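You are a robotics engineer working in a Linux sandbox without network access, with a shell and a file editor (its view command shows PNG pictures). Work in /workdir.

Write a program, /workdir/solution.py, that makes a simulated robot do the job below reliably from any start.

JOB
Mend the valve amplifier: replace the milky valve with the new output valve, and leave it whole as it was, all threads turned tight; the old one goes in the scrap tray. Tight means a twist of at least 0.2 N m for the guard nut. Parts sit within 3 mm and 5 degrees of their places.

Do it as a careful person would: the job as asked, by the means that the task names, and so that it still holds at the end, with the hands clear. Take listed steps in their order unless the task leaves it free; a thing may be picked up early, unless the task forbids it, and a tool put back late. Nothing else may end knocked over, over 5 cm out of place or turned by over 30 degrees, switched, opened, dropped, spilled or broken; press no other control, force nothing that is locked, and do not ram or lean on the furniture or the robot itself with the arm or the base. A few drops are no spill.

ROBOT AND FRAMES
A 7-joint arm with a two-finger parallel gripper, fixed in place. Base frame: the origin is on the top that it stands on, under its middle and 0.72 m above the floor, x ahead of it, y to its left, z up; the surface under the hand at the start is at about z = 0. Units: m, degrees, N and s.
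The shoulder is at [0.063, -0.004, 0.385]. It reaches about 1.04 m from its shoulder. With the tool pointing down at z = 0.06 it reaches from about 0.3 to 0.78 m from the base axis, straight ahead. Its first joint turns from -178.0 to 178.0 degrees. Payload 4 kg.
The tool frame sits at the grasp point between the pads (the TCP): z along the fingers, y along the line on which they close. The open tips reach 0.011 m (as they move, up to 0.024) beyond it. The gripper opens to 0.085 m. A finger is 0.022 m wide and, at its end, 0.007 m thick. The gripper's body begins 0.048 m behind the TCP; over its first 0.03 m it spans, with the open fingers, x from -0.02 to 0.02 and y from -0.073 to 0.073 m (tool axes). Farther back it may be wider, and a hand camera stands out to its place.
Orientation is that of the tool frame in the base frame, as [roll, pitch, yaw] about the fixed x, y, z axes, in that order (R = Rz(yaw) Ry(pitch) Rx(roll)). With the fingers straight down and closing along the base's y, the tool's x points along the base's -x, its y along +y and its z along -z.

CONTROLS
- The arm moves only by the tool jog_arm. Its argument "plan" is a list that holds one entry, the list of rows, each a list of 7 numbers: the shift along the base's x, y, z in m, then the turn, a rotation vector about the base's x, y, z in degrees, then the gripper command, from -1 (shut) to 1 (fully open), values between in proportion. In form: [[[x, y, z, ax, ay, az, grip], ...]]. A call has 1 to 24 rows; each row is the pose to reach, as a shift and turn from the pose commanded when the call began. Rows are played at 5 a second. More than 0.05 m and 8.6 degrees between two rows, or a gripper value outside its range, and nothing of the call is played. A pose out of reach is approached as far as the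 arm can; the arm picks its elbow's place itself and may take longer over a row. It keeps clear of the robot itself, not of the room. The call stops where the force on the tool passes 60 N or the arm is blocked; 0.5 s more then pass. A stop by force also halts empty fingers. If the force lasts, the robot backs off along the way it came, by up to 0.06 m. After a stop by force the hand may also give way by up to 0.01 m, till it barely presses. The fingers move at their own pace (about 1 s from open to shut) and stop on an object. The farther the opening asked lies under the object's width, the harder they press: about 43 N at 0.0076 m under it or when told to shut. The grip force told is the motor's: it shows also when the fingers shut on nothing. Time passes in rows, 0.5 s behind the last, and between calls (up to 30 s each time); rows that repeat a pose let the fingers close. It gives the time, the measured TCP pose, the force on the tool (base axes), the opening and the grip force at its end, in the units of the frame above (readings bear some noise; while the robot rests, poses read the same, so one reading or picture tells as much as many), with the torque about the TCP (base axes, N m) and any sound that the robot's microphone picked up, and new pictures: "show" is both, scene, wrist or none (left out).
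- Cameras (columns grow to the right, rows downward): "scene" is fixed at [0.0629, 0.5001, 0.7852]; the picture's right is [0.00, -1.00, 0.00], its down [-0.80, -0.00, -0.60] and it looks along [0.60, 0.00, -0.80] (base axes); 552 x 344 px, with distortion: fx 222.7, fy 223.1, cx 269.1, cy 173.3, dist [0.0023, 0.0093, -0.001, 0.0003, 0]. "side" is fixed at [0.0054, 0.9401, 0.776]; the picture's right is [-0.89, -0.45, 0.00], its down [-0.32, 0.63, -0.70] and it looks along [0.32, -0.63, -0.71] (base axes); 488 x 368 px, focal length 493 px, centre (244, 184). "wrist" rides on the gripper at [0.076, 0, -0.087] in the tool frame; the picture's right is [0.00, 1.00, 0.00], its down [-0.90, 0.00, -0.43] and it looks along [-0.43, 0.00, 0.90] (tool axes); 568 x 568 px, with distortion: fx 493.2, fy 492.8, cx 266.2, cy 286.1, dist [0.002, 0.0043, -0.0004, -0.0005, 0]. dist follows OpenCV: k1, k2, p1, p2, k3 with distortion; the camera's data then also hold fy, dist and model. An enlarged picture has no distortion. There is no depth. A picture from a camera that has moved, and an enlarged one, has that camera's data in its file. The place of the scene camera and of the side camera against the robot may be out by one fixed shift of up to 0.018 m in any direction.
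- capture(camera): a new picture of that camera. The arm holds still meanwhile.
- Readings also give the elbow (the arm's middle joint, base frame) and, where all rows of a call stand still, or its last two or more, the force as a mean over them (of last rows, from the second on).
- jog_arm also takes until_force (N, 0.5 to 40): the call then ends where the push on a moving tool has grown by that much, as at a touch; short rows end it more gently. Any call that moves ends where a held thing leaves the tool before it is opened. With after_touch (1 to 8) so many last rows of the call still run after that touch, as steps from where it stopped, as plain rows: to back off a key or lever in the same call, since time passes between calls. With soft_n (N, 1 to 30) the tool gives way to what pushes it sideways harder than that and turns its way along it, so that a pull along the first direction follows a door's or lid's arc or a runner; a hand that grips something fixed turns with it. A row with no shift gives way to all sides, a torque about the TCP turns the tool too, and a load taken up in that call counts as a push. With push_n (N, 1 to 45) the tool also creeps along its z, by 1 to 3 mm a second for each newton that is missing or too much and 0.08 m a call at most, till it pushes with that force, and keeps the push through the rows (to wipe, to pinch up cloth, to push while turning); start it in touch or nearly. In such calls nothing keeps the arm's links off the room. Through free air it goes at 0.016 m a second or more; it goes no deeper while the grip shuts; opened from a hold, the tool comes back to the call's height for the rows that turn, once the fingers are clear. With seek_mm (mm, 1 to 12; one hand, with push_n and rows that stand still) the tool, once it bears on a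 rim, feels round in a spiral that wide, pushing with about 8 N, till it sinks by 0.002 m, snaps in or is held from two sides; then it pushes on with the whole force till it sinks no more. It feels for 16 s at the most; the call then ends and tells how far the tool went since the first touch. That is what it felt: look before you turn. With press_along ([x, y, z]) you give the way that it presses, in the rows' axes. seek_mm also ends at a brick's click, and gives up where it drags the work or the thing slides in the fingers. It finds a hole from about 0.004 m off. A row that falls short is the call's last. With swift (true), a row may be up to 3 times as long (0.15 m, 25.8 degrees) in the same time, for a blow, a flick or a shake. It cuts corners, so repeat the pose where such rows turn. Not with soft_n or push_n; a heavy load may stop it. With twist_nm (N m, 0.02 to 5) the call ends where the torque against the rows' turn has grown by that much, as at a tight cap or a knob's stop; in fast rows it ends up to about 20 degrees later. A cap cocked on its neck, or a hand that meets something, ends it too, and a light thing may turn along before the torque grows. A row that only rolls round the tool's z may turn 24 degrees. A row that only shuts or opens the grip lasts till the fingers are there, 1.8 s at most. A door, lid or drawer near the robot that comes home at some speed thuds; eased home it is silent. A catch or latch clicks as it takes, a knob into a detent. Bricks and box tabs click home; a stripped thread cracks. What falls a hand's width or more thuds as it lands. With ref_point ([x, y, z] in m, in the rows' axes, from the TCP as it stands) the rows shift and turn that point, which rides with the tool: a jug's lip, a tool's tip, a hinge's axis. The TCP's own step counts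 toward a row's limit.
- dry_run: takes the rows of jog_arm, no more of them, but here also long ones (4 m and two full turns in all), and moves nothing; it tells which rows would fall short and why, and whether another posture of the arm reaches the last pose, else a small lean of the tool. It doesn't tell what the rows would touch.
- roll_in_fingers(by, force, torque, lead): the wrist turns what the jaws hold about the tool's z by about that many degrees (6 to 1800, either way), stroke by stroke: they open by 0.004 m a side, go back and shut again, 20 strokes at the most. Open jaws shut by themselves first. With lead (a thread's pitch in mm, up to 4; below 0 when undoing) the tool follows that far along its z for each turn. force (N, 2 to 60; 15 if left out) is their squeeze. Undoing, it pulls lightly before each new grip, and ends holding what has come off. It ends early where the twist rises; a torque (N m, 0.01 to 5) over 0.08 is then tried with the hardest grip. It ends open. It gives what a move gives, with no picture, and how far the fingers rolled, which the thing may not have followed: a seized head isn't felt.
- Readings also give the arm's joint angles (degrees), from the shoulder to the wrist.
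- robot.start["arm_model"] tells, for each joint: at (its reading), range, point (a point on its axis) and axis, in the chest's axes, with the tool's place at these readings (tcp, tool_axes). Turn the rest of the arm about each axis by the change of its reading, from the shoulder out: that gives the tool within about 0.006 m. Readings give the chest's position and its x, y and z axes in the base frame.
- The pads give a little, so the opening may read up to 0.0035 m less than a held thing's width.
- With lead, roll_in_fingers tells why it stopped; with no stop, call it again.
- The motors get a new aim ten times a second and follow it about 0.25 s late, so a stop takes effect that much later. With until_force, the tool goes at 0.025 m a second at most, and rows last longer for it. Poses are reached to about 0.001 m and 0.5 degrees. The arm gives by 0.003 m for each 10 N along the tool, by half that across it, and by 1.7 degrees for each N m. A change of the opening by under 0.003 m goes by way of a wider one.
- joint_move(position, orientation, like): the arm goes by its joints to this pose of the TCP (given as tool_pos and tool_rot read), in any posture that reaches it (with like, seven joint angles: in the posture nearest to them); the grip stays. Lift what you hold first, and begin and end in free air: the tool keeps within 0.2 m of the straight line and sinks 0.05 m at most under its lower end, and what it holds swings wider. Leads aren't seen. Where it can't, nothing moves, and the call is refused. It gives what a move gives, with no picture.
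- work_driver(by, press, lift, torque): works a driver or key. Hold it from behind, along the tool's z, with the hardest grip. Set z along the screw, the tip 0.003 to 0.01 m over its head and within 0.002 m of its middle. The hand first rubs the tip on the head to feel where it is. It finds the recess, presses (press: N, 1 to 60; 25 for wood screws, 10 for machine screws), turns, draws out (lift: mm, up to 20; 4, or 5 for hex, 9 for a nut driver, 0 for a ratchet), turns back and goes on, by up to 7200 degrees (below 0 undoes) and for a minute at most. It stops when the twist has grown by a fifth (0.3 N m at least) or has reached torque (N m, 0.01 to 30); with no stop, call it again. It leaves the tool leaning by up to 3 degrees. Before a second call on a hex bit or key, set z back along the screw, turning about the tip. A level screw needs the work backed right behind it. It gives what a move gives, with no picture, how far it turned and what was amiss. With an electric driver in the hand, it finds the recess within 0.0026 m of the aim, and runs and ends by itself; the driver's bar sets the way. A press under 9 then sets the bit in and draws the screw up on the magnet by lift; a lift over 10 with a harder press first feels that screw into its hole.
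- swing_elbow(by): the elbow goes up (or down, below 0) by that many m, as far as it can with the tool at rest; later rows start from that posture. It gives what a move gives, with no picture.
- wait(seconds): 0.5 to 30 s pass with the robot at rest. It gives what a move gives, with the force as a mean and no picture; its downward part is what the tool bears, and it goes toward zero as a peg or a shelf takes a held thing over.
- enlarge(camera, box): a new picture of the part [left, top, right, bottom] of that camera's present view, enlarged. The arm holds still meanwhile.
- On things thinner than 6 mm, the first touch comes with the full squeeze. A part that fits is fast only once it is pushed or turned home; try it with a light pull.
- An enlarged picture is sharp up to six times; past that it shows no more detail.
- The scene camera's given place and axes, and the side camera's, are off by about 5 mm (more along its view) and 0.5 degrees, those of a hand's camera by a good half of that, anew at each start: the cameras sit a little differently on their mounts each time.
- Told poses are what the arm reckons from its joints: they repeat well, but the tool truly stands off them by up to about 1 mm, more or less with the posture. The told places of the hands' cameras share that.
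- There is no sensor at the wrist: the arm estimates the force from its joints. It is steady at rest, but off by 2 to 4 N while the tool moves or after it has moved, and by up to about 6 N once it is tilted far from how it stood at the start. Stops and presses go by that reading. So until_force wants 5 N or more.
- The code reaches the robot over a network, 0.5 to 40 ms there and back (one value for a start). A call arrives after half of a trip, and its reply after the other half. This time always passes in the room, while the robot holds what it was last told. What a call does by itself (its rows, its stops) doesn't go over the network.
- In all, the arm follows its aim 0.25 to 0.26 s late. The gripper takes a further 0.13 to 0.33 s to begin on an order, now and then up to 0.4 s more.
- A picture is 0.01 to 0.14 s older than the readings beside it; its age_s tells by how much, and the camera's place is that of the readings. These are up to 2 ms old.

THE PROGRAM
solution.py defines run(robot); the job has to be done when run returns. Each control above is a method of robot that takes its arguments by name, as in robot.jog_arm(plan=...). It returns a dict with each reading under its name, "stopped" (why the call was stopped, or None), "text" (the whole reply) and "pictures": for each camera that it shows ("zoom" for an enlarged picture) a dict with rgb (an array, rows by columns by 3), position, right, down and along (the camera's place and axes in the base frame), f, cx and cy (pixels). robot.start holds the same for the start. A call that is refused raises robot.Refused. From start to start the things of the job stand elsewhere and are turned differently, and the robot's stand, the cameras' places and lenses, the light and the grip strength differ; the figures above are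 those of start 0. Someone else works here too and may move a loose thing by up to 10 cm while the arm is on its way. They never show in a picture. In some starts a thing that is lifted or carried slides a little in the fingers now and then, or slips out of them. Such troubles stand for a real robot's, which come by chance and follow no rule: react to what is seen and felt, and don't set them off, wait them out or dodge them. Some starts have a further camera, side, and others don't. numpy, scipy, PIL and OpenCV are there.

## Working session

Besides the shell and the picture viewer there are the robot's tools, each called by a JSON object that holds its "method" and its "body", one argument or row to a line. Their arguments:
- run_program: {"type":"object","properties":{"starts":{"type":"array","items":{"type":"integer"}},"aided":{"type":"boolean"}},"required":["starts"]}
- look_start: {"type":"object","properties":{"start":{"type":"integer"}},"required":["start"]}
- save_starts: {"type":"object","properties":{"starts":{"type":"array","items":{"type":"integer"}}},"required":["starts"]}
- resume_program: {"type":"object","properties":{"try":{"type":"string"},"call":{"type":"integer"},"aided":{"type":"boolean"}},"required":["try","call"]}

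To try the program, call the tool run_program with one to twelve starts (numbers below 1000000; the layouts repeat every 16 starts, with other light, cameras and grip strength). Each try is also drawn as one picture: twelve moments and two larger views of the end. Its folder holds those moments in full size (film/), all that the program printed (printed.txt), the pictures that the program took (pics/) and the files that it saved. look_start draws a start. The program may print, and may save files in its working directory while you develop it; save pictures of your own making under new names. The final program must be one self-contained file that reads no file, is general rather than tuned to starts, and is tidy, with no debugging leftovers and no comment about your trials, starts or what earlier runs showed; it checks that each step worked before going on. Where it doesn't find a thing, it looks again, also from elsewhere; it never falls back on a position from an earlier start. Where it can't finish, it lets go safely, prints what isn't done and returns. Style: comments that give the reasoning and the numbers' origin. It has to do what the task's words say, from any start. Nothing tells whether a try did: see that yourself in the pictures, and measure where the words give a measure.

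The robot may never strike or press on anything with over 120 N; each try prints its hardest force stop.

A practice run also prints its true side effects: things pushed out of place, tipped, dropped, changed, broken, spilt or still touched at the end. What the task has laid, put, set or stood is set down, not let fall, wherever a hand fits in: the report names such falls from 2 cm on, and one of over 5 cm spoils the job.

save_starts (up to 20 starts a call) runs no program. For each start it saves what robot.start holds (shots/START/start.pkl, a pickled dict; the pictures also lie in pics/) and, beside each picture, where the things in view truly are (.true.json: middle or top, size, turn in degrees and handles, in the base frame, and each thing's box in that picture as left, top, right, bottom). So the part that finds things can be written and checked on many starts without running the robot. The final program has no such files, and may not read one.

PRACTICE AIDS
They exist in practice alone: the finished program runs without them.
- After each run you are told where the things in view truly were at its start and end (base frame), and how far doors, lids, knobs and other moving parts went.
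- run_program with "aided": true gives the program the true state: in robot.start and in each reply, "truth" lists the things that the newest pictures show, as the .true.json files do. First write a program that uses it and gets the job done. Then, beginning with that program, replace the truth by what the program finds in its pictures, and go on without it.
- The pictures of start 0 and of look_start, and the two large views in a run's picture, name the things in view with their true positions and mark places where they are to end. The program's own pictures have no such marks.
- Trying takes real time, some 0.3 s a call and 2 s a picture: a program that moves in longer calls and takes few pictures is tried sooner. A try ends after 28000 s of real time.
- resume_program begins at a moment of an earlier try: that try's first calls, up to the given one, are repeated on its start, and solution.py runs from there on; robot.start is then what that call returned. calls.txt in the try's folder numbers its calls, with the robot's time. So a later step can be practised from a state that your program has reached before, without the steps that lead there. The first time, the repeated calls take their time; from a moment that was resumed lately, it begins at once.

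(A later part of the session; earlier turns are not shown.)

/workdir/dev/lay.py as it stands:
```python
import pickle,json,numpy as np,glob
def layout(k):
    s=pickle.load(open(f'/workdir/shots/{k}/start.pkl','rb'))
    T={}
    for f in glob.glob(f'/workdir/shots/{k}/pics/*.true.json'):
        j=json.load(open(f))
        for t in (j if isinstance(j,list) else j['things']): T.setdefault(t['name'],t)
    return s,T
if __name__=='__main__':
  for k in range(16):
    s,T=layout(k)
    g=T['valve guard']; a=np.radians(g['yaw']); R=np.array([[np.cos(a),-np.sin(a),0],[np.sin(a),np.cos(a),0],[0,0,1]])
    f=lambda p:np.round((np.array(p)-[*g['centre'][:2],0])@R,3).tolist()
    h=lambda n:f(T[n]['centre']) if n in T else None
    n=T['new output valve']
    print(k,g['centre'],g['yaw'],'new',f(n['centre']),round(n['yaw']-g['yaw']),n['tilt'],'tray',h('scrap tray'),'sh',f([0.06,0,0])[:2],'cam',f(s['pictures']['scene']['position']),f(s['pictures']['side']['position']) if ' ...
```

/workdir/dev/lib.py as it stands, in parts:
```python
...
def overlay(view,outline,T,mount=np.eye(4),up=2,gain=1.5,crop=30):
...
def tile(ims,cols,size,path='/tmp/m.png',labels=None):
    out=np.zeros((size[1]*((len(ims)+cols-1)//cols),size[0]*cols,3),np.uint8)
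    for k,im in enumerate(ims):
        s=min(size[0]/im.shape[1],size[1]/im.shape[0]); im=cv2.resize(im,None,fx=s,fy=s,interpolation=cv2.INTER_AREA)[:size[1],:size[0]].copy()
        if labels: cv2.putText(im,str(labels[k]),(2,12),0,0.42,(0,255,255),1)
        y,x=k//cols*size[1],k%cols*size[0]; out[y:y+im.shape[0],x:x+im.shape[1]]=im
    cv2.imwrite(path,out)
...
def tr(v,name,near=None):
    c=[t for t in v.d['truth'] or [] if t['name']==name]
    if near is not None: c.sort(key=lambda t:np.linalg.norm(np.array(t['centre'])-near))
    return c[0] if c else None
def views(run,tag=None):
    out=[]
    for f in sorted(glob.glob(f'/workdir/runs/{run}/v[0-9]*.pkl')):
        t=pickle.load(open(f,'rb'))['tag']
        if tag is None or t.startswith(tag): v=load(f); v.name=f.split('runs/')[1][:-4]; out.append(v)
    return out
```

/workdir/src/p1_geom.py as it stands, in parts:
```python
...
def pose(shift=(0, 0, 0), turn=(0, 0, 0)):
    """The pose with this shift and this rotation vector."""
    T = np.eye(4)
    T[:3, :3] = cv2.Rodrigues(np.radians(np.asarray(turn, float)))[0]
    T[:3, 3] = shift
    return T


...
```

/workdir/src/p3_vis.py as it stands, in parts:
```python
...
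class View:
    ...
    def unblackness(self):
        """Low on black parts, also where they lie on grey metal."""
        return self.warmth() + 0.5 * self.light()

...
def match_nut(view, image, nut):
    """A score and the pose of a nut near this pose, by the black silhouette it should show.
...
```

```bash
cd /workdir && cat src/p3_vis.py
```

```text
# ---------------------------------------------------------------- pictures

def ramp(values, low, high):
    return np.clip((values - low) / (high - low), 0, 1)


def sample(image, pixels):
    """The image at these pixels (an array of rows by columns by 2), interpolated."""
    pixels = pixels.astype(np.float32)
    return cv2.remap(image, pixels[..., 0], pixels[..., 1], cv2.INTER_LINEAR,
                     borderMode=cv2.BORDER_REPLICATE)


class View:
    """A picture, its camera, and which of its pixels show the scene rather than the hand."""

    def __init__(self, picture, mount=np.eye(4)):
        self.rgb = picture["rgb"].astype(np.float32)
        self.camera = frame(picture["position"], picture["along"], picture["right"]) @ mount
        self.focal = np.array([picture["f"], picture.get("fy", picture["f"])])
        self.centre = np.array([picture["cx"], picture["cy"]])
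        self.dist = np.array(picture.get("dist", np.zeros(5)))
        self.clear = np.zeros(self.rgb.shape[:2], np.uint8)
        self.clear[2:-2, 2:-2] = 1

    def project(self, local):
        """The pixels of points given in the camera's own frame."""
        xy = np.clip(local[..., :2] / np.maximum(local[..., 2:], 1e-3), -3, 3)
        k1, k2, p1, p2, k3 = self.dist
        r2 = (xy ** 2).sum(-1, keepdims=True)
        gain = 1 + r2 * (k1 + r2 * (k2 + r2 * k3)) + 2 * (xy @ [p2, p1])[..., None]
        return (xy * gain + r2 * [p2, p1]) * self.focal + self.centre

    def pixels(self, points):
        return self.project(place(inverse(self.camera), points))

    def scale(self, point):
        """Pixels to the metre at this point."""
        return self.focal[0] / max(place(inverse(self.camera), point)[2], 0.03)

    def hide(self, points):
        """Leave out the part of the picture that these points span."""
        local = place(inverse(self.camera), points)
        pixels = self.project(local[local[:, 2] > 0.03])
        if len(pixels) > 2:
            cv2.fillConvexPoly(self.clear, cv2.convexHull(np.round(pixels).astype(np.int32)), 0)

    def without(self, solids, height):
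        """A copy that leaves out what these solids show above a height."""
        view = copy(self)
        view.clear = self.clear.copy()
        for solid in solids:
            if solid.top > height:
                view.hide(np.maximum(solid.corners(), [-np.inf, -np.inf, height]))
        return view

    def lookup(self, image, pixels):
        """The image's values at these pixels, and whether they show the scene."""
        height, width = self.clear.shape
        columns = np.clip(np.round(pixels[..., 0]), 0, width - 1).astype(int)
        rows = np.clip(np.round(pixels[..., 1]), 0, height - 1).astype(int)
        return image[rows, columns], self.clear[rows, columns] > 0

    def colours(self):
        """Soft maps of yellow and red.  Ratios of channels don't change with light and shade:
        log green/blue is over 1 on guard and tray, 0.4 on the table and 0 on the board;
        log red/green is 0.8 on the board and under 0.4 on the others."""
        r, g, b = np.log(cv2.GaussianBlur(self.rgb, (0, 0), 0.7) + 4).transpose(2, 0, 1)
        return ramp(g - b, 0.5, 0.75), ramp(r - g, 0.35, 0.6) * ramp(g - b, 0.45, 0.25)

    def light(self):
        """Log of the red channel, in which black parts stand out from board and table alike."""
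        return np.log(cv2.GaussianBlur(self.rgb[..., 0], (0, 0), 0.7) + 8)

    def warmth(self):
        """High on board, table and guard, low on black or grey parts, in sun and in shade."""
        r, _, b = np.log(cv2.GaussianBlur(self.rgb, (0, 0), 0.7) + 8).transpose(2, 0, 1)
        return r - 0.85 * b

    def unblackness(self):
        """Low on black parts, also where they lie on grey metal."""
        return self.warmth() + 0.5 * self.light()

    def yellowness(self):
        """A map whose edges are those of the guard, whatever the light on it."""
        _, g, b = cv2.GaussianBlur(self.rgb, (0, 0), 0.7).transpose(2, 0, 1)
        return 2 * (g - b) / (g + b + 40)


# ---------------------------------------------------------------- finding things roughly

def patch(xs, ys, z, step):
    x, y = np.meshgrid(span(*xs, step), span(*ys, step))
    return np.column_stack([x.ravel(), y.ravel(), np.full(x.size, z)])


def square(half, step):
    return patch((-half, half), (-half, half), 0, step)


def best_place(view, pattern, places, yaws, most):
    """The pose at which a pattern fits the picture best, and its score of at most 1.

    A pattern is a list of (map, points of the thing, the map's expected values there); at most
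    `most` points of each are used.  The score is their mean correlation, lessened where the map
    is flat (it should vary by well over 0.05) or where points are out of sight.
    """
    into = inverse(view.camera)
    origins = place(into, places).astype(np.float32)
    best = (-np.inf, None)
    for yaw in yaws:
        turn = into[:3, :3] @ pose(turn=yaw * Z)[:3, :3]
        score = 0
        for image, points, expected in pattern:
            some = np.random.default_rng(0).permutation(len(points))[:most]
            local = origins[:, None] + (points[some] @ turn.T).astype(np.float32)
            values, clear = view.lookup(image, view.project(local))
            share = clear / np.maximum(clear.sum(1, keepdims=True), 1)
            a, b = [v - (share * v).sum(1, keepdims=True) for v in (values, expected[some])]
            spreads = [(share * v * v).sum(1) + 0.05 ** 2 for v in (a, b)]
            score += (share * a * b).sum(1) * np.sqrt(clear.mean(1) / (spreads[0] * spreads[1]))
        k = int(np.argmax(score))
        if score[k] / len(pattern) > best[0]:
            best = (score[k] / len(pattern), pose(places[k], yaw * Z))
    return best


def spots(view, mask, z, step):
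    """The places at height z that the marked pixels show, thinned out to one in each cell."""
    rows, columns = np.nonzero(mask & (view.clear > 0))
    rays = np.column_stack([(np.column_stack([columns, rows]) - view.centre) / view.focal,
                            np.ones(len(rows))]) @ view.camera[:3, :3].T
    rays, eye = rays[rays[:, 2] < -0.1], view.camera[:3, 3]
    points = eye + rays * ((z - eye[2]) / rays[:, 2:])
    points = points[np.hypot(*points[:, :2].T) < 1.0]
    cells = np.unique(np.round(points[:, :2] / step), axis=0) * step
    return np.column_stack([cells, np.full(len(cells), z)])


def search(view, pattern, places, step, yaws):
    """best_place over the given places and yaws, then twice more finely about the best."""
    if len(places) == 0:
        return 0.0, np.eye(4)
    score, T = best_place(view, pattern, places, yaws, 200)
    turns = np.linspace(-1, 1, 7) * (yaws[1] - yaws[0]) if len(yaws) > 1 else np.zeros(1)
    for fine in (1, 1 / 3):
        near = T[:3, 3] + fine * square(step, step / 2.9)
        score, T = best_place(view, pattern, near, azimuth(T[:3, 0]) + fine * turns, 2000)
    return score, T


def within(points, xs, half_y):
    return (points[:, 0] > xs[0]) & (points[:, 0] < xs[1]) & (np.abs(points[:, 1]) < half_y)


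def spot_amplifier(view):
    """A score and the amplifier's frame, from the colours of board, tray and guard."""
    yellow, red = view.colours()
    floor = patch((-0.33, 0.33), (-0.15, 0.2), BOARD_TOP, 0.012)
    tray = within(floor - [*TRAY_AT, 0], (-TRAY_HALF[0], TRAY_HALF[0]), TRAY_HALF[1])
    board = within(floor - 0.025 * Y, (-0.29, 0.29), 0.135) & ~tray
    open_floor = ~within(floor - 0.1 * Y, (-0.15, 0.15), 0.16)
    chassis = patch((-0.125, 0.125), (-0.045, 0.11), CHASSIS_TOP, 0.02)
    guard = patch((-0.12, 0.12), (-0.02, 0.02), GUARD_TOP, 0.01)
    pattern = [(red, np.vstack([floor[open_floor], chassis]), np.r_[board[open_floor], 0 * chassis[:, 0]]),
               (yellow, np.vstack([floor[open_floor], guard]), np.r_[tray[open_floor], 1 + 0 * guard[:, 0]])]
    reds = spots(view, red > 0.8, 0, 0.025)[:, None] + square(0.1, 0.025)
    places = np.unique(np.round(reds.reshape(-1, 3) / 0.025), axis=0) * 0.025
    return search(view, pattern, places, 0.025, np.arange(0, 360, 10))


def spot_guard(view, places, yaws, nuts_on=False):
    """A score and the guard's frame: more yellow than what is round it and seen in its vents.

    With the nuts on, these mark its ends, beyond which the yellow tray may show.
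    """
    x, y = GUARD_HALF
    reach = x if nuts_on else x + 0.02
    points = patch((-reach, reach), (-y - 0.01, y + 0.01), 0, 0.002)
    vents = np.hypot(np.abs(points[:, :1] - VENTS_X).min(1), points[:, 1]) < VENT_RADIUS
    nuts = np.hypot(np.abs(points[:, :1] - STUDS_X).min(1), points[:, 1]) < NUT_RADIUS * nuts_on
    points[nuts, 2] = NUT_HEIGHT / 2
    sheet = within(points, (-x, x), y) & ~vents & ~nuts
    return search(view, [(view.yellowness(), points, 1.0 * sheet)], places, 0.006, yaws)


def spot_tray(view, places):
    """A score and the tray's frame, which lies on the table: a yellow oblong with a rim."""
    x, y = TRAY_HALF + 0.005
    points = patch((-x - 0.02, x + 0.02), (-y - 0.02, y + 0.02), TRAY_RIM - 0.007, 0.003)
    pattern = [(view.yellowness(), points, 1.0 * within(points, (-x, x), y))]
    return search(view, pattern, places, 0.008, np.arange(0, 180, 10))


def match_nut(view, image, nut):
    """A score and the pose of a nut near this pose, by the black silhouette it should show.
    Its middle is left out, since the floor or the stud may show in the bore."""
    middle = place(nut, -NUT_HEAD / 2 * Z)
    sight = frame(np.zeros(3), middle - view.camera[:3, 3], view.camera[:3, 0])
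    points = square(0.022, 0.002)
    radii = np.linalg.norm(points, axis=1)
    points = place(sight, points[(radii > 0.0045) & (radii < 0.022)])
    rays = middle + points + span(-0.015, 0.015, 0.002)[:, None, None] * sight[:3, 2]
    miss = [Solid.cylinder(nut, 0, 0, radius, (-depth, 0)).distances(rays.reshape(-1, 3))
            for radius, depth in ((NUT_RADIUS, NUT_HEAD), (COLLAR_RADIUS, NUT_HEIGHT))]
    outside = ramp(np.reshape(miss, (-1, len(points))).min(0), -0.001, 0.002)
    score, T = search(view, [(image, points, outside)], middle + square(0.008, 0.004), 0.004, [0])
    return score, shifted(nut, T[:3, 3] - middle)


def spot_nut(view, places):
    """A score and the frame of a nut that lies flat or stands on its rim: the darkest few blobs
    of its size are matched against both.  Which side is up doesn't show, black on black."""
    image, found = view.unblackness(), [(0.0, np.eye(4))]
    points = square(0.02, 0.002)
    outside = ramp(np.linalg.norm(points, axis=1), 0.009, 0.015)
    for _ in range(3):
        score, flat = search(view, [(image, points - NUT_HEAD / 2 * Z, outside)], places, 0.004, [0])
        if score < 0.4:
            break
        rims = [flat @ frame(NUT_HEAD / 2 * axis, axis, Z) for axis in ring(24)]
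        found += [match_nut(view, image, T) for T in (flat, *rims)]
        places = places[np.linalg.norm(places - flat[:3, 3], axis=1) > 0.02]
    return max(found, key=lambda match: match[0])


def spot_valve(view, places):
    """A score and the frame of a valve that lies with its middle at one of the places.

    Its base is black from side to side, while the glass shows a black core only half as wide.
    """
    points = patch((-0.01, VALVE_LENGTH + 0.01), (-0.025, 0.025), 0, 0.0015)
    warmth = np.ones(len(points))
    for xs, radius, value in [((0.002, 0.012), 0.01, 0.3), ((0, 0.012), 0.004, 0),
                              (BASE_SPAN, BASE_RADIUS, 0), ((BASE_SPAN[1], 0.076), GLASS_RADIUS, 0.55),
                              ((0.038, 0.068), 0.007, 0.05), ((0.076, 0.082), 0.014, 0.15),
                              ((0.082, 0.088), 0.012, 0.1)]:
        warmth[within(points, xs, radius)] = value
    pattern = [(view.warmth(), points - VALVE_LENGTH / 2 * X, warmth)]
    one = search(view, pattern, places, 0.005, np.arange(0, 360, 10))
    near = one[1][:3, 3] + square(0.01, 0.005)
    other = search(view, pattern, near, 0.005, azimuth(-one[1][:3, 0]) + np.array([-5, 0, 5]))
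    score, T = max(one, other, key=lambda found: found[0])
    return score, frame(T[:3, 3] - VALVE_LENGTH / 2 * T[:3, 0], T[:3, 0], -Z)


# ---------------------------------------------------------------- fitting outlines

def prism_outline(eye, points, normals, depth):
    """The outline of a plate whose top face has these rim points and outward normals: where a
    wall faces the eye it is the wall's lower edge.  Gives points, tangents and the way out."""
    lower = np.einsum("ij,ij->i", normals, eye - points) > 0
    return (points - np.outer(lower * depth, Z), np.cross(Z, normals),
            normals + np.outer(1 - 2 * lower, Z))


def guard_outline(eye):
    """The guard's sides, ends and vents; its frame lies in the middle of its top face."""
    (x, y), sheet = GUARD_HALF, 0.002
    along, across = span(-x + 0.004, x - 0.004, 0.004), span(-y + 0.005, y - 0.005, 0.002)
    rims = [(v * X + VENT_RADIUS * ring(24), -ring(24), sheet) for v in VENTS_X]
    for s in (1, -1):
        rims.append((np.outer(along, X) + s * y * Y, np.tile(s * Y, (len(along), 1)), GUARD_DEPTH))
        rims.append((np.outer(across, Y) + s * x * X, np.tile(s * X, (len(across), 1)), sheet))
    return [np.vstack(part) for part in zip(*[prism_outline(eye, *rim) for rim in rims])]


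def lathe_outline(eye, profile):
    """The outline of a convex turned part, given as (radius, z) from its foot to its top."""
    profile = np.array(profile)
    faces = np.vstack([(0, -1), [unit(d[::-1] * [1, -1]) for d in np.diff(profile, axis=0)], (0, 1)])
    around, parts = ring(72), []
    for k, (radius, z) in enumerate(profile):  # a corner shows where just one of its faces does
        points = radius * around + z * Z
        below, above = [n * around + m * Z for n, m in faces[k:k + 2]]
        facing = [np.einsum("ij,ij->i", n, eye - points) > 0 for n in (below, above)]
        keep = facing[0] != facing[1]
        parts.append((points[keep], np.cross(Z, around[keep]), (below + above)[keep]))
    for (n, m), low, high in zip(faces[1:], profile, profile[1:]):  # where sight grazes a face
        cosine = (low[0] - m / n * (eye[2] - low[1])) / max(np.hypot(*eye[:2]), 1e-6)
        if abs(cosine) < 1:
            for side in (1, -1):
                out = level(azimuth(eye) + side * np.degrees(np.arccos(cosine)))
                a, b = low[0] * out + low[1] * Z, high[0] * out + high[1] * Z
                t = span(0.1, 0.9, 0.001 / np.linalg.norm(b - a))[:, None]
                parts.append((a + t * (b - a), unit(b - a) + 0 * t, n * out + m * Z + 0 * t))
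    return [np.vstack(part) for part in zip(*parts)]


def nut_outline(eye):
    return lathe_outline(eye, [(NUT_RADIUS, -NUT_HEAD), (NUT_RADIUS, 0)])


def valve_outline(eye):
    """The sides and the foot of the black base; the clear glass shows too little."""
    (low, high), radius = BASE_SPAN, BASE_RADIUS - 0.0005  # light spills over its dark edge
    parts = lathe_outline(eye, [(radius - 0.001, low), (radius, low + 0.001), (radius, high)])
    return [part[parts[0][:, 2] < high - 0.002] for part in parts]


def find_edges(view, image, pixels, normals, reach):
    """How far along each normal the image rises most steeply, whether it does so clearly,
    and whether that stretch is in plain view."""
    steps = np.arange(-reach - 2, reach + 2.1, 0.5)
    lines = pixels[:, None] + normals[:, None] * steps[:, None]
    slope = 2 * gaussian_filter1d(sample(image, lines), 1.6, axis=1, order=1)
    peak = 4 + np.argmax((slope * np.exp(-0.5 * (steps / reach) ** 2))[:, 4:-4], axis=1)
    before, at, after = [slope[np.arange(len(peak)), peak + k] for k in (-1, 0, 1)]
    fine = np.clip(0.5 * (before - after) / np.minimum(before - 2 * at + after, -1e-6), -1, 1)
    clear = view.lookup(image, lines[:, [4, len(steps) // 2, -5]])[1].all(1)
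    return steps[peak] + 0.5 * fine, clear & (at > 0.03), clear


def fit(views, images, outline, guess, spread, reaches, mount_spread=(0,) * 6):
    """Fit a thing's outline to the edges in some pictures.

    The images are brighter outside the thing than in it.  spread tells how far the guess may be
    off, as shifts and turns in the thing's own axes (0 holds one fixed); mount_spread tells the
    same of the camera's mount.  Edges are sought within each of the reaches (metres) in turn.
    Gives the pose, the correction of the mount, and the share of the outline that was matched.
    """
    spread = np.array([*spread, *mount_spread], float)
    x = np.zeros(12)

    def poses(x):
        x = x * spread
        return guess @ pose(x[:3], x[3:6]), pose(x[6:9], x[9:])

    def seen(view, x):
        thing, mount = poses(x)
        return inverse(view.camera @ mount) @ thing

    for reach in reaches:
        slopes, misses, widths, shown = [], [], [], 0
        for view, image in zip(views, images):
            T = seen(view, x)
            points, tangents, outward = outline(inverse(T)[:3, 3])
            pixels, ahead, out = [view.project(place(T, points + 1e-4 * d))
                                  for d in (0, tangents, outward)]
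            normals = (ahead - pixels)[:, ::-1] * [1, -1]
            normals *= np.sign(np.einsum("ij,ij->i", normals, out - pixels))[:, None]
            normals /= np.linalg.norm(normals, axis=1, keepdims=True) + 1e-12
            width = max(2.0, reach * view.scale(guess[:3, 3]))
            miss, good, clear = find_edges(view, image, pixels, normals, width)
            moved = [view.project(place(seen(view, x + 1e-3 * e), points)) for e in np.eye(12)]
            slopes.append(1e3 * np.einsum("kij,ij->ik", moved - pixels, normals)[good])
            misses.append(miss[good])
            widths.append(np.full(good.sum(), width))
            shown += clear.sum()
        J, misses, widths = np.vstack(slopes), np.concatenate(misses), np.concatenate(widths)
        step = np.zeros(12)
        for share in (1, 0.6, 0.4, 0.3, 0.25, 0.25):  # edges that don't agree count less and less
            left = (misses - J @ step) / (share * widths)
            weights = 1 / (1 + left ** 2) ** 2 / (0.5 * widths) ** 2
            step = np.linalg.solve((J.T * weights) @ J + np.eye(12), (J.T * weights) @ misses - x)
        x = x + step
    return (*poses(x), (np.abs(left) < 2).sum() / max(shown, 30))
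```

```bash
cd /workdir && cat dev/wrap.py dev/main.py | head -150; cat dev/e32.py; ls runs | tail -30
```

```text
# ---- dev wrapper
import pickle as _pk, base64 as _b64, time as _time
np.set_printoptions(precision=2,suppress=True,linewidth=220)
class Spy:
    def __init__(s,r):
        s.r=r; s.start=r.start; s.Refused=r.Refused; s.n=0; s.t=r.start.get('time',0); s.log=open('log.txt','w'); s.last=r.start; s.truth=r.start.get('truth'); s.tag=''; s.k=0
    def __getattr__(s,name):
        f=getattr(s.r,name)
        def call(**kw):
            s.n+=1
            try: rep=f(**kw)
            except s.Refused as e:
                print(s.n,name,'REFUSED',e,file=s.log,flush=True); raise
            if rep.get('truth') is not None: s.truth=rep['truth']
            if 'tool_pos' in rep:
                s.last=rep; s.t=rep.get('time',s.t)
                a={k:v for k,v in kw.items() if k not in('plan','position','orientation','like')}
                if 'plan' in kw: a['n']=len(kw['plan'][0]); e=kw['plan'][0][-1]; a['end']=[round(x*1000,1) for x in e[:3]]+[round(x,1) for x in e[3:6]]+[round((e[6]+1)*42.6)]
                if 'like' in kw: a['like']=[round(x) for x in kw['like']]
                extra=[l for l in rep['text'].split('\n') if not l.startswith(('time','tool_','ft_','moment','gripper','finger_','joint ang','elbow','chest','joints allow','mean force'))]
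                print(s.n,name[:5],'t%.0f'%s.t,str(a).replace("'",'').replace(', ',','),'|',*[str(x).replace(', ',',') for x in ([round(v*1000,1) for v in rep['tool_pos']],rep['tool_rot'],'F',rep.get('mean force',rep['ft_force']),'Mz',rep['moment'][2],'w',rep['gripper_width'],rep['finger_force'],[round(x) for x in rep['joint angles']])],' '.join(extra),file=s.log,flush=True)
            if name in('capture','enlarge'):
                for p in rep['pictures'].values():
                    d=dict(p); d['rgb']=cv2.imencode('.png',p['rgb'],[cv2.IMWRITE_PNG_COMPRESSION,1])[1].tobytes()
                    d.update(tool_pos=s.last['tool_pos'],tool_rot=s.last['tool_rot'],width=s.last['gripper_width'],truth=rep.get('truth'),tag=s.tag,mount=s.mount(),lens=s.hand.lens[:3,3])
                    _pk.dump(d,open('v%03d.pkl'%s.n,'wb'))
                print(s.n,name,s.tag,file=s.log,flush=True)
            return rep
        return call
    def say(s,*a):
        print(f'[{s.n} t{s.t:.0f}]',*a); print('#',*a,file=s.log,flush=True)
    def T(s,name,near=None):
        c=[t for t in s.truth or [] if t['name']==name]
        if near is not None: c.sort(key=lambda t:np.linalg.norm(np.array(t['centre'])-near))
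        return c[0] if c else None
def mm(a,b):
    d,r=gap(a,b); return np.r_[d*1000,r]
STATE=None; FIRST=0; LAST=99; SKIP=()
def _trace(cls,names,r):
    import functools
    for n in names:
        f=getattr(cls,n)
        def g(*a,_f=f,_n=n,**k):
            old=r.tag; r.tag=_n
            if not _n in('spot','sight','measure','feel','domes'): r.note('>',_n,*[getattr(x,'name','') for x in a[1:2]])
            try: out=_f(*a,**k)
            finally: r.tag=old
            if _n=='spot': r.note('spot',a[0].name,'%.2f'%out[0],len(a[2]),_err(r,a[0],out[1]))
            if _n=='sight': r.note('sight',a[0].name,None if out is None else (mm(a[0].pose,out),_err(r,a[0],out)))
            if _n=='measure': r.note('measure',a[0].name,mm(np.eye(4),inverse(a[1].held)@out),_err(r,a[0],a[1].tool@out))
            if _n=='feel': r.note('feel short %.1f'%(out*1000))
            if _n=='domes': r.note('domes',out)
            return out
        setattr(cls,n,g)
def _err(r,part,T):
    c=place(T,part.middle); t=r.T({'nut':'guard nut','gua':'valve guard','new':'new output valve','mil':'milky valve'}[part.name.split()[-1][:3] if 'nut' in part.name else part.name[:3]],c)
    return '' if t is None else 'true-est %s tilt %s'%((np.array(t['centre'])-c)*1000,t['tilt'])
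def run(robot):
    import traceback
    r=Spy(robot); r.note=lambda *a:print('#',*a,file=r.log,flush=True)
    if STATE: job=_pk.loads(_b64.b64decode(STATE)); job=_load(job); job.hand.robot=r; r.n=job.ncall
    else: job=Job(r)
    r.hand=job.hand; r.mount=lambda:job.hand.mount
    for cls in (Nut,Guard,Valve): _trace(cls,['spot','sight','measure'],r)
    _trace(Hand,['feel','seek'],r); _trace(Job,['find','approach','feels_upright','park','set_down','nudge','start_nut','find_tray','domes','locate_amplifier'],r)
    t0=_time.process_time()
    for k,(name,step) in enumerate(job.steps()):
        if k<FIRST or k>LAST or k in SKIP: continue
        job.hand.robot=None; job.ncall=r.n; _pk.dump(_dump(job),open('state%d.pk'%k,'wb')); job.hand.robot=r
        r.note('=====',k,name,'call',r.n)
        try: job.persist(step)
        except Exception as e:
            r.say('FAILED',name,repr(e)); traceback.print_exc(file=r.log); return
    r.say('done; cpu %.0f'%(_time.process_time()-t0))
def _dump(o,memo=None):
    memo={} if memo is None else memo
    if type(o).__name__ in('Job','Hand','Chain','Solid','View','Nut','Guard','Valve'):
        if id(o) not in memo:
            memo[id(o)]=d={'__c':type(o).__name__}
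            for k,v in vars(o).items(): d[k]=v.astype(np.uint8) if k=='rgb' else _dump(v,memo)
        return memo[id(o)]
    if isinstance(o,dict): return {k:_dump(v,memo) for k,v in o.items()}
    if isinstance(o,list): return [_dump(v,memo) for v in o]
    return o
def _load(o,memo=None):
    memo={} if memo is None else memo
    if isinstance(o,dict) and '__c' in o:
        if id(o) not in memo:
            c=globals()[o['__c']]; memo[id(o)]=x=c.__new__(c)
            for k,v in o.items():
                if k!='__c': setattr(x,k,v.astype(np.float32) if k=='rgb' else _load(v,memo))
        return memo[id(o)]
    if isinstance(o,dict): return {k:_load(v,memo) for k,v in o.items()}
    if isinstance(o,list): return [_load(v,memo) for v in o]
    return o
# practice only: let go of a nut at a random point of its way and see whether the recovery works
KINDS='GOISGOIGOISG'; ROUNDS=7
def run(robot):
    import traceback
    r=Spy(robot); r.note=lambda *a:print('#',*a,file=r.log,flush=True)
    job=Job(r); hand=r.hand=job.hand; r.mount=lambda:hand.mount
    _trace(Nut,['spot','sight'],r); _trace(Hand,['feel'],r); _trace(Job,['find','approach','park','set_down','nudge','feels_upright','unscrew'],r)
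    rng=np.random.default_rng(int(abs(robot.start['pictures']['scene']['rgb'].sum()))%100000)
    job.take_stock(); k=int(rng.integers(2)); nut=job.nuts[k]; job.persist(lambda:job.take_off_nut(k))
    def T(c):
        return r.T('guard nut',c)
    def where(t): return np.round(place(inverse(job.amp),t['centre'])*1000).astype(int).tolist(),t['tilt']
    def fetch():
        n=[0]; msgs=[]
        for _ in range(12):
            try: job.lift_nut_upright(nut); return msgs
            except Lost as e:
                r.note('LOST',e); msgs.append(str(e).split('nut')[-1].strip()[:12] or str(e)[:18]); job.rise()
        raise Failure('rounds '+str(msgs))
    fetch(); off=int(rng.integers(4))
    for i in range(ROUNDS):
        kind=KINDS[off+i]; r.note('=====',i,kind)
        try:
            top=nut.seat[:3,3]+(0.035+nut.grip_height)*Z; park=place(job.amp,nut.parking)*[1,1,0]+top[2]*Z
            if kind=='P': a=park-rng.uniform(0,0.15)*Z; b=a
            elif kind=='S': a=top+rng.uniform(-0.017,0.005)*Z; b=a
            elif kind=='G': a=top+rng.uniform(-0.012,0.01)*Z+rng.uniform(0.004,0.02)*level(rng.uniform(0,360)); b=a
            else: a,b=(top,park) if kind=='O' else (park,top)
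            hand.travel(downward(a,hand.outward(a)))
            n=max(int(np.linalg.norm(b-a)/0.03),1); j=int(rng.integers(n)) if kind not in 'OI' else int(rng.integers(0,max(n*0.4,2))) if kind=='O' else int(rng.integers(n*0.4,n-1))
            hand.part=None; hand.play([((b-a)*m/n,np.zeros(3),SHUT if m<=j else 0.036) for m in range(1,min(n,j+3)+1)])
            nut.near=hand.tool[:3,3]-0.02*Z; nut.astray=True; job.rise()
            old=Job.find; seen=[]
            def spy(self,part):
                try: old(self,part)
                finally:
                    t=T(part.centre() if not part.astray else part.near*[1,1,0.3]); seen.append(t and (where(t),'F' if part.is_flat() else 'R',int(1000*np.linalg.norm(np.array(t['centre'])-part.centre()))))
            Job.find=spy
            try: t0=r.t; msgs=fetch()
            finally: Job.find=old
            t=T(hand.tool[:3,3]); print(i,kind,str(seen[0]).replace(' ',''),[x and x[0][1] for x in seen[1:]],''.join(m[0] for m in msgs),'end tilt',t['tilt'],'%.0fs'%(r.t-t0))
        except Lost as e:
            print(i,kind,'natural',e); job.rise(); fetch()
        except Exception as e:
            r.say(i,kind,'FAILED',seen,repr(e)); traceback.print_exc(file=r.log); return
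    job.park()
021_start3
021_start4
021_start8
022_start0
022_start10
022_start3
022_start8
023_start0
024_start16
024_start17
024_start18
024_start19
024_start20
024_start21
024_start22
024_start23
025_start0
025_start10
025_start3
025_start8
026_start1
026_start10
026_start2
026_start3
026_start4
026_start6
026_start7
026_start8
027_start6
028_start3
```

```bash
cd /workdir && for r in runs/026_start*; do echo $r; grep -E "^# (spot|> find|=====)" $r/log.txt | awk '/=====/{printf "\n%s %s: ", $3,$4} /> find/{printf " |"} /spot/{ if ($5+0>0.62) printf " %s%s", $5, ($0 ~ /true-est/ ? "" : "?") ; if ($5+0>0.62) { match($0,/\[[^]]*\]/); s=substr($0,RSTART+1,RLENGTH-2); split(s,a," "); printf "(%d)", sqrt(a[1]^2+a[2]^2+a[3]^2)} }' | cut -c1-260; echo; done 2>/dev/null | head -90
```

```text
runs/026_start1
 | | 0.93(2)
0 G:  | 0.82(2)
1 O:  | 0.93(2)
2 I:  | 0.66(190) 0.68(162) 0.65(322) 0.63(198) 0.67(204) 0.82(5) | 0.93(2)
3 S:  | 0.88(3)
4 G:  | 0.73(2) 0.73(2) 0.68(178) 0.70(111) 0.66(225) 0.66(225) 0.73(194) 0.73(194) 0.66(349)
5 O:  | 0.95(2) | 0.93(2) | 0.87(1) | 0.93(2)
6 I:  | 0.68(161) 0.65(297) 0.67(203) 0.63(96) 0.94(2) | 0.88(1) | 0.93(2)

runs/026_start10
 | | 0.96(1)
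0 S:  | 0.84(2) | 0.94?(0) | 0.91(2) | 0.96(1)
1 G:  | 0.63(72) 0.90(2)

runs/026_start2
 | | 0.90(1) | 0.90(1)
0 O:  | 0.64(174) 0.65(318) 0.67(345) 0.65(264) | 0.64(409) 0.68(546) | 0.67(353) 0.67(353) 0.64(839)

runs/026_start3
 | | 0.95(1)
0 O:  | 0.68(125) 0.68(125) 0.93(1) | 0.91(2) | 0.95(1)
1 I:  | 0.63(17) 0.65(150) 0.64(6) 0.73(1) 0.66(2) | 0.92(1)
2 S:  | 0.87(3)
3 G:  | 0.83(2)
4 O:  | 0.90(1) | 0.89(2)

runs/026_start4
 | | 0.95(1) | 0.96(1)
0 O:  | 0.70(182) 0.70(182) 0.95(2)
1 I:  | 0.67(339) 0.68(203) 0.93(2)
2 S:  | 0.67(1) 0.67(1) 0.67(185) 0.72(7) | 0.66(2) 0.66(2) 0.65(185) 0.79(6) | 0.95(1)
3 G:  | 0.63(116) 0.83(2) | 0.78(1) | 0.65(113) 0.67(8) 0.67(152) 0.68(237) 0.73(2) 0.64(310)

runs/026_start6

runs/026_start7
 | | 0.93(2)
0 O:  | 0.63(149) 0.95(3) | 0.91(2) | 0.95(1)
1 I:  | 0.93(1)
2 S:  | 0.82(1) | 0.94(1)
3 G:  | 0.79(2)
4 O:  | 0.63(156) 0.63(156) 0.63(31) 0.65(200) 0.71(74) 0.95(1) | 0.95(1)
5 I:  | 0.95(1)
6 G:  | 0.67(58) 0.74(3) 0.67(143) 0.68(2)

runs/026_start8
 | | 0.95(2)
0 O:  | 0.70(153) 0.72(126) 0.70(153) 0.94(4) | 0.94?(0) | 0.91(1)
```

```bash
cd /workdir && cat dev/lib.py | head -60; grep -nE "^# (sight|=====|LOST|> nudge|> find)" runs/026_start4/log.txt | tail -32 | cut -c1-200
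```

```text
import sys,time,glob,pickle,json; sys.path.insert(0,'/workdir/dev')
from lay import layout
exec(''.join(open(f).read() for f in sorted(glob.glob('/workdir/src/p*.py'))))
np.set_printoptions(precision=2,suppress=True,linewidth=200)
def overlay(view,outline,T,mount=np.eye(4),up=2,gain=1.5,crop=30):
    im=cv2.resize(np.clip(view.rgb[...,::-1]*gain,0,255).astype(np.uint8),None,fx=up,fy=up,interpolation=cv2.INTER_CUBIC)
    if T is None: return im
    M=inverse(view.camera@mount)@T
    px=view.project(place(M,outline(inverse(M)[:3,3])[0]))
    ok=view.lookup(view.clear,px)[1]
    for p,o in zip(px,ok): cv2.circle(im,tuple(np.round(((p+0.5)*up-0.5)*16).astype(int).tolist()),12,(0,255,0) if o else (255,0,255),-1,cv2.LINE_AA,4)
    if crop:
        lo=np.maximum((px.min(0)-crop)*up,0).astype(int); hi=((px.max(0)+crop)*up).astype(int)
        if (hi>lo+10).all() and lo[0]<im.shape[1]-10 and lo[1]<im.shape[0]-10: im=im[lo[1]:hi[1],lo[0]:hi[0]]
    return im
def tile(ims,cols,size,path='/tmp/m.png',labels=None):
    out=np.zeros((size[1]*((len(ims)+cols-1)//cols),size[0]*cols,3),np.uint8)
    for k,im in enumerate(ims):
        s=min(size[0]/im.shape[1],size[1]/im.shape[0]); im=cv2.resize(im,None,fx=s,fy=s,interpolation=cv2.INTER_AREA)[:size[1],:size[0]].copy()
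        if labels: cv2.putText(im,str(labels[k]),(2,12),0,0.42,(0,255,255),1)
        y,x=k//cols*size[1],k%cols*size[0]; out[y:y+im.shape[0],x:x+im.shape[1]]=im
    cv2.imwrite(path,out)
def mm(a,b):
    d,r=gap(a,b); return np.r_[d*1000,r]
def load(path,mount=None):
    d=pickle.load(open(path,'rb')); d['rgb']=cv2.imdecode(np.frombuffer(d['rgb'],np.uint8),1)
    tool=pose(d['tool_pos'],Rotation.from_euler('xyz',d['tool_rot'],degrees=True).as_rotvec(degrees=True))
    d['position']=place(tool,d.get('lens',[0.0763,0,-0.0867]))
    v=View(d,mount if mount is not None else d['mount'] if d.get('mount') is not None else np.eye(4)); v.d=d; v.tag=d['tag']
    v.tool=pose(d['tool_pos'],Rotation.from_euler('xyz',d['tool_rot'],degrees=True).as_rotvec(degrees=True)); v.width=d['width']
    hide_fingers(v,v.tool,v.width); return v
def tr(v,name,near=None):
    c=[t for t in v.d['truth'] or [] if t['name']==name]
    if near is not None: c.sort(key=lambda t:np.linalg.norm(np.array(t['centre'])-near))
    return c[0] if c else None
def views(run,tag=None):
    out=[]
    for f in sorted(glob.glob(f'/workdir/runs/{run}/v[0-9]*.pkl')):
        t=pickle.load(open(f,'rb'))['tag']
        if tag is None or t.startswith(tag): v=load(f); v.name=f.split('runs/')[1][:-4]; out.append(v)
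    return out
19:# > find new valve
96:# > find first nut
108:# sight first nut None
109:# > find first nut
122:# sight first nut (array([ 0.63, -0.38,  0.  ,  0.  ,  0.  ,  0.  ]), 'true-est [ 0.19  0.6  -1.5 ] tilt 0')
136:# ===== 0 O
142:# > find first nut
188:# sight first nut (array([-0.94,  1.47,  0.  ,  0.  ,  0.  ,  0.  ]), 'true-est [ 0.11 -0.24 -1.5 ] tilt 0')
202:# ===== 1 I
208:# > find first nut
248:# sight first nut (array([1.36, 1.2 , 0.  , 0.  , 0.  , 0.  ]), 'true-est [ 0.09 -0.44 -1.5 ] tilt 0')
262:# ===== 2 S
268:# > find first nut
400:# sight first nut None
401:# > find first nut
430:# sight first nut (array([ 0.89, -2.67,  0.  ,  0.  ,  0.  ,  0.  ]), 'true-est [-2.58  1.3  -6.  ] tilt 0')
448:# LOST the first nut had to be laid upright
451:# > find first nut
463:# sight first nut (array([0.8 , 0.16, 0.  , 0.  , 0.  , 0.  ]), 'true-est [-0.16 -0.09 -1.5 ] tilt 0')
477:# ===== 3 G
483:# > find first nut
498:# sight first nut (array([-5.54, -3.5 ,  0.  ,  0.  ,  0.  ,  0.  ]), 'true-est [ 4.79  4.94 -1.5 ] tilt 180')
504:# LOST the fingers missed the first nut
507:# > find first nut
516:# > nudge first nut
532:# > find first nut
664:# > nudge first nut
```

```bash
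cd /workdir && sed -n 483,535p runs/026_start4/log.txt | cut -c1-230; cat > /tmp/t1.py <<'E'
exec(open('/workdir/dev/lib.py').read())
ims=[];labs=[]
for r in sorted(glob.glob('runs/026_start*')):
    for v in views(r.split('/')[1],'sight'):
        t=tr(v,'guard nut',v.tool[:3,3])
        if t is None: continue
        c=np.array(t['centre'])
        if np.linalg.norm(c-v.tool[:3,3])>0.12: continue
        if t['tilt'] not in (0,180): continue
        T=pose(c+0.0065*Z)
        s,seen=match_nut(v,v.unblackness(),T)
        print(v.name,'%.2f'%s,(seen[:3,3]-T[:3,3])*1000,t['tilt'],'z %.3f'%c[2]) if s<0.86 or np.linalg.norm(seen[:3,3]-T[:3,3])>0.002 else None
        if s<0.8 or np.linalg.norm(seen[:3,3]-T[:3,3])>0.003: ims.append(overlay(v,nut_outline,seen,up=1,crop=0)); labs.append(v.name[4:]+' %.2f'%s)
tile(ims,5,(240,240),labels=labs)
E
python3 /tmp/t1.py
```

```text
# > find first nut
309 joint t618 {like: [3,0,0,120,-1,39,1]} | [438.0,20.9,356.2] [-179.9,-20.6,3.5] F [-1.1,0.5,1.3] Mz 0.11 w 0.0357 0.1 [2,0,-1,121,-1,39,1] 
310 jog_a t620 {n: 1,end: [0.0,0.0,0.0,0.0,0.0,0.0,85]} | [438.2,21.0,356.2] [-179.9,-20.6,3.5] F [-1.21,0.61,1.29] Mz 0.07 w 0.0853 0.0 [2,0,-1,121,-1,39,1] 
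311 capture find
# spot first nut 0.63 62 true-est [  37.91  -27.23 -107.  ] tilt 180
# spot first nut 0.00 35 true-est [468.  -20.   76.5] tilt 180
# spot first nut 0.00 0 true-est [468.  -20.   76.5] tilt 180
# spot first nut 0.58 289 true-est [  -5.2  -79.9 -107. ] tilt 180
# spot first nut 0.83 256 true-est [-0.76  1.43 -1.5 ] tilt 180
# > approach first nut
312 jog_a t625 {n: 1,end: [0.0,0.0,0.0,0.0,0.0,0.0,36]} | [438.2,21.0,356.1] [-179.9,-20.6,3.5] F [-1.51,0.86,1.29] Mz 0.09 w 0.036 0.2 [2,0,-1,121,-1,39,1] 
313 joint t628 {like: [-17,16,-1,126,-41,40,-12]} | [416.9,33.4,262.7] [-158.1,14.0,-58.0] F [-0.2,0.3,2.9] Mz 0.23 w 0.036 0.0 [-16,16,1,126,-42,41,-11] 
314 joint t631 {like: [-36,32,0,132,-81,42,-24]} | [458.0,-32.0,212.0] [-179.9,42.1,-135.0] F [-1.1,0.7,1.7] Mz 0.06 w 0.036 0.0 [-35,32,1,132,-81,42,-24] 
315 jog_a t632 {n: 3,end: [0.0,0.0,-80.0,0.0,0.0,0.0,36]} | [457.7,-32.0,131.1] [-179.9,42.1,-134.9] F [-2.9,1.3,0.0] Mz -0.14 w 0.036 0.2 [-36,46,-1,133,-99,42,-1] 
316 enlarge sight
# sight first nut (array([-5.54, -3.5 ,  0.  ,  0.  ,  0.  ,  0.  ]), 'true-est [ 4.79  4.94 -1.5 ] tilt 180')
317 jog_a t633 {n: 1,end: [-5.5,-3.5,0.0,0.0,0.0,0.0,36]} | [452.9,-35.7,131.4] [-179.9,42.1,-134.9] F [-2.8,1.2,-0.6] Mz -0.05 w 0.036 0.0 [-37,46,0,133,-98,42,0] 
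318 jog_a t636 {until_force: 7,n: 14,end: [0.0,0.0,-40.0,0.0,0.0,0.0,36]} | [452.5,-35.2,91.9] [-179.9,42.0,-134.9] F [-2.6,1.1,2.8] Mz -0.08 w 0.036 0.0 [-36,54,1,132,-105,44,9] 
# feel short 0.2
319 jog_a t638 {n: 1,end: [0.0,0.0,0.0,0.0,0.0,0.0,0]} | [452.5,-35.6,91.8] [-179.9,42.1,-134.9] F [-2.47,0.65,3.12] Mz -0.08 w 0.0 28.0 [-36,54,1,132,-105,44,9] 
320 jog_a t640 {n: 1,end: [0.0,0.0,0.0,0.0,0.0,0.0,36]} | [452.5,-35.6,91.8] [-179.9,42.1,-134.9] F [-2.01,0.43,2.36] Mz -0.06 w 0.036 0.0 [-36,54,1,132,-105,44,9] 
# LOST the fingers missed the first nut
321 jog_a t642 {until_force: 15,n: 9,end: [0.0,0.0,40.0,0.0,0.0,0.0,36]} | [452.5,-36.1,132.2] [-179.8,42.0,-134.9] F [-0.2,0.4,0.1] Mz 0.01 w 0.036 0.1 [-37,46,0,134,-98,42,0] 
# feel short -0.5
# > find first nut
322 jog_a t644 {n: 4,end: [0.0,0.0,100.0,0.0,0.0,0.0,36]} | [452.2,-36.0,231.5] [-179.8,41.9,-134.9] F [-1.0,1.5,-0.6] Mz -0.16 w 0.036 0.1 [-37,28,0,132,-76,43,-30] 
323 joint t646 {like: [-20,26,0,126,-41,43,-53]} | [381.5,32.6,211.0] [173.8,26.9,-108.0] F [1.5,-0.3,1.6] Mz 0.15 w 0.036 0.1 [-19,26,1,127,-41,44,-52] 
324 joint t649 {like: [-3,24,0,121,-5,44,-77]} | [368.3,6.3,207.2] [172.4,5.1,-83.5] F [-0.6,1.5,-0.4] Mz 0.12 w 0.036 0.0 [-2,24,1,121,-6,44,-76] 
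325 joint t651 {like: [14,22,0,115,30,44,-100]} | [460.0,-9.1,255.7] [178.1,-20.6,-62.9] F [-1.2,0.8,1.3] Mz 0.13 w 0.036 0.1 [16,22,2,115,29,44,-98] 
326 jog_a t653 {n: 1,end: [0.0,0.0,0.0,0.0,0.0,0.0,85]} | [459.9,-9.0,255.6] [178.1,-20.6,-62.9] F [-1.07,0.42,1.36] Mz 0.09 w 0.0853 0.0 [16,22,2,115,29,44,-98] 
327 capture find
# spot first nut 0.78 51 true-est [-0.33 -0.28 -1.5 ] tilt 180
# > approach first nut
# > nudge first nut
328 jog_a t685 {n: 1,end: [0.0,0.0,0.0,0.0,0.0,0.0,0]} | [459.9,-9.0,255.5] [178.1,-20.6,-62.9] F [-1.16,0.56,2.17] Mz 0.21 w 0.0 30.5 [16,22,2,115,29,44,-98] 
329 joint t689 {like: [-3,24,0,122,-13,42,-66]} | [371.5,35.3,204.9] [175.4,10.3,-79.0] F [-0.9,0.1,2.7] Mz 0.03 w 0.0 30.7 [-2,24,0,122,-13,42,-65] 
330 joint t692 {like: [-21,26,-3,129,-55,40,-33]} | [414.2,55.6,218.3] [-175.0,32.8,-98.7] F [-1.3,1.5,0.4] Mz -0.19 w 0.0 30.9 [-22,26,-3,128,-55,40,-34] 
331 joint t694 {like: [-40,29,-6,135,-97,38,-1]} | [482.5,-59.4,233.7] [-160.2,41.3,-121.2] F [-2.1,0.4,-0.3] Mz 0.04 w 0.0 29.9 [-41,29,-6,135,-97,38,-1] 
332 jog_a t696 {n: 4,end: [0.0,0.0,-100.0,0.0,0.0,0.0,0]} | [483.0,-59.6,133.4] [-160.1,41.3,-121.0] F [-0.7,-0.1,0.3] Mz 0.1 w 0.0 30.3 [-36,48,0,136,-118,47,27] 
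333 jog_a t699 {until_force: 7,n: 14,end: [0.0,0.0,-40.0,0.0,0.0,0.0,0]} | [483.0,-59.2,94.2] [-160.1,41.3,-121.2] F [-2.1,1.0,0.9] Mz -0.03 w 0.0 30.4 [-36,56,1,135,-122,51,34] 
# feel short 0.1
334 jog_a t704 {until_force: 8,n: 24,end: [-50.4,49.6,0.0,0.0,0.0,0.0,0]} | [438.4,-14.6,94.3] [-160.1,41.1,-121.2] F [-1.4,0.0,-0.7] Mz 0.05 w 0.0 30.9 [-66,74,-44,145,-176,40,102] out of reach, approached as far as the arm can: 
335 jog_a t705 {until_force: 8,n: 18,end: [-37.1,36.5,0.0,0.0,0.0,0.0,0]} | [436.5,-13.6,92.9] [-160.4,41.4,-120.9] F [-2.1,0.8,-0.6] Mz -0.08 w 0.0 30.6 [-66,74,-44,145,-176,39,102] out of reach, approached as far as the arm can:
336 jog_a t706 {until_force: 8,n: 17,end: [-35.6,35.1,0.0,0.0,0.0,0.0,0]} | [435.7,-11.5,92.9] [-160.4,41.4,-120.9] F [-2.8,1.1,-1.5] Mz -0.11 w 0.0 30.8 [-66,74,-44,145,-176,40,102] out of reach, approached as far as the arm can:
337 jog_a t707 {until_force: 8,n: 16,end: [-34.2,33.6,0.0,0.0,0.0,0.0,0]} | [434.6,-10.7,92.2] [-161.1,41.5,-121.0] F [-2.5,1.8,-0.2] Mz -0.21 w 0.0 30.4 [-66,74,-44,145,-175,38,102] out of reach, approached as far as the arm can:
# feel short 46.6
338 jog_a t708 {n: 1,end: [8.6,-8.4,0.0,0.0,0.0,0.0,0]} | [443.8,-19.3,92.2] [-161.0,41.5,-120.9] F [-0.6,0.7,-0.9] Mz -0.04 w 0.0 30.3 [-66,73,-43,143,-173,35,99] 
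339 jog_a t710 {until_force: 15,n: 8,end: [0.0,0.0,40.0,0.0,0.0,0.0,0]} | [443.8,-19.2,132.4] [-161.1,41.5,-121.0] F [-2.2,-0.1,-2.2] Mz -0.02 w 0.0 31.3 [-63,60,-40,144,-162,32,80] 
# feel short 1.7
# > find first nut
340 jog_a t714 {n: 3,end: [0.0,0.0,80.0,0.0,0.0,0.0,0]} | [442.9,-19.0,212.7] [-161.1,41.3,-121.1] F [0.0,-0.9,-0.6] Mz 0.19 w 0.0 31.0 [-69,43,-50,144,-150,18,55] 
341 joint t716 {like: [-52,35,-33,136,-111,28,74]} | [496.0,17.2,242.6] [-130.5,7.0,-58.3] F [-2.3,0.4,-0.4] Mz -0.01 w 0.0 30.4 [-52,35,-34,136,-112,28,75] 
342 joint t719 {like: [-34,27,-17,129,-72,37,92]} | [472.1,63.7,255.9] [-143.7,-27.0,-1.8] F [-0.4,1.4,1.0] Mz -0.06 w 0.0 30.7 [-34,27,-17,129,-72,37,92] 
026_start1/v140 0.92 [-1.78 -1.33  0.  ] 0 z 0.007
026_start1/v349 0.87 [1.78 8.   0.  ] 180 z 0.007
026_start1/v364 0.92 [ 0.   -2.22  0.  ] 180 z 0.007
026_start1/v378 0.89 [-7.56  6.22  0.  ] 180 z 0.007
026_start10/v115 0.84 [-6.22  1.33  0.  ] 180 z 0.016
026_start3/v124 0.93 [1.78 1.33 0.  ] 180 z 0.007
026_start3/v135 0.84 [5.78 6.22 0.  ] 180 z 0.007
026_start3/v280 0.80 [-1.78  1.33  0.  ] 0 z 0.072
026_start3/v361 0.91 [ 1.78 -1.78  0.  ] 180 z 0.007
026_start3/v374 0.89 [-6.67  4.89  0.  ] 180 z 0.007
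026_start4/v096 0.63 [-11.56 -10.67   0.  ] 0 z 0.007
026_start4/v316 0.72 [-8. -8.  0.] 180 z 0.072
026_start7/v125 0.92 [-2.22  0.89  0.  ] 180 z 0.007
026_start7/v136 0.92 [4.44 8.89 0.  ] 180 z 0.007
026_start7/v319 0.93 [-2.22 -0.44  0.  ] 180 z 0.007
026_start8/v135 0.92 [4.44 4.44 0.  ] 180 z 0.007
026_start8/v167 0.88 [6.67 7.11 0.  ] 180 z 0.007
```

```bash
cd /workdir && cat > /tmp/t2.py <<'E'
exec(open('/workdir/dev/lib.py').read())
for k in range(16):
    L=layout(k)
    if k==0: print(type(L), L.keys() if isinstance(L,dict) else len(L))
    break
E
python3 /tmp/t2.py; sed -n 1,30p dev/lay.py
```

```text
<class 'tuple'> 2
import pickle,json,numpy as np,glob
def layout(k):
    s=pickle.load(open(f'/workdir/shots/{k}/start.pkl','rb'))
    T={}
    for f in glob.glob(f'/workdir/shots/{k}/pics/*.true.json'):
        j=json.load(open(f))
        for t in (j if isinstance(j,list) else j['things']): T.setdefault(t['name'],t)
    return s,T
if __name__=='__main__':
  for k in range(16):
    s,T=layout(k)
    g=T['valve guard']; a=np.radians(g['yaw']); R=np.array([[np.cos(a),-np.sin(a),0],[np.sin(a),np.cos(a),0],[0,0,1]])
    f=lambda p:np.round((np.array(p)-[*g['centre'][:2],0])@R,3).tolist()
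    h=lambda n:f(T[n]['centre']) if n in T else None
    n=T['new output valve']
    print(k,g['centre'],g['yaw'],'new',f(n['centre']),round(n['yaw']-g['yaw']),n['tilt'],'tray',h('scrap tray'),'sh',f([0.06,0,0])[:2],'cam',f(s['pictures']['scene']['position']),f(s['pictures']['side']['position']) if 'side' in s['pictures'] else None,'tcp',f(s['tool_pos']))
```

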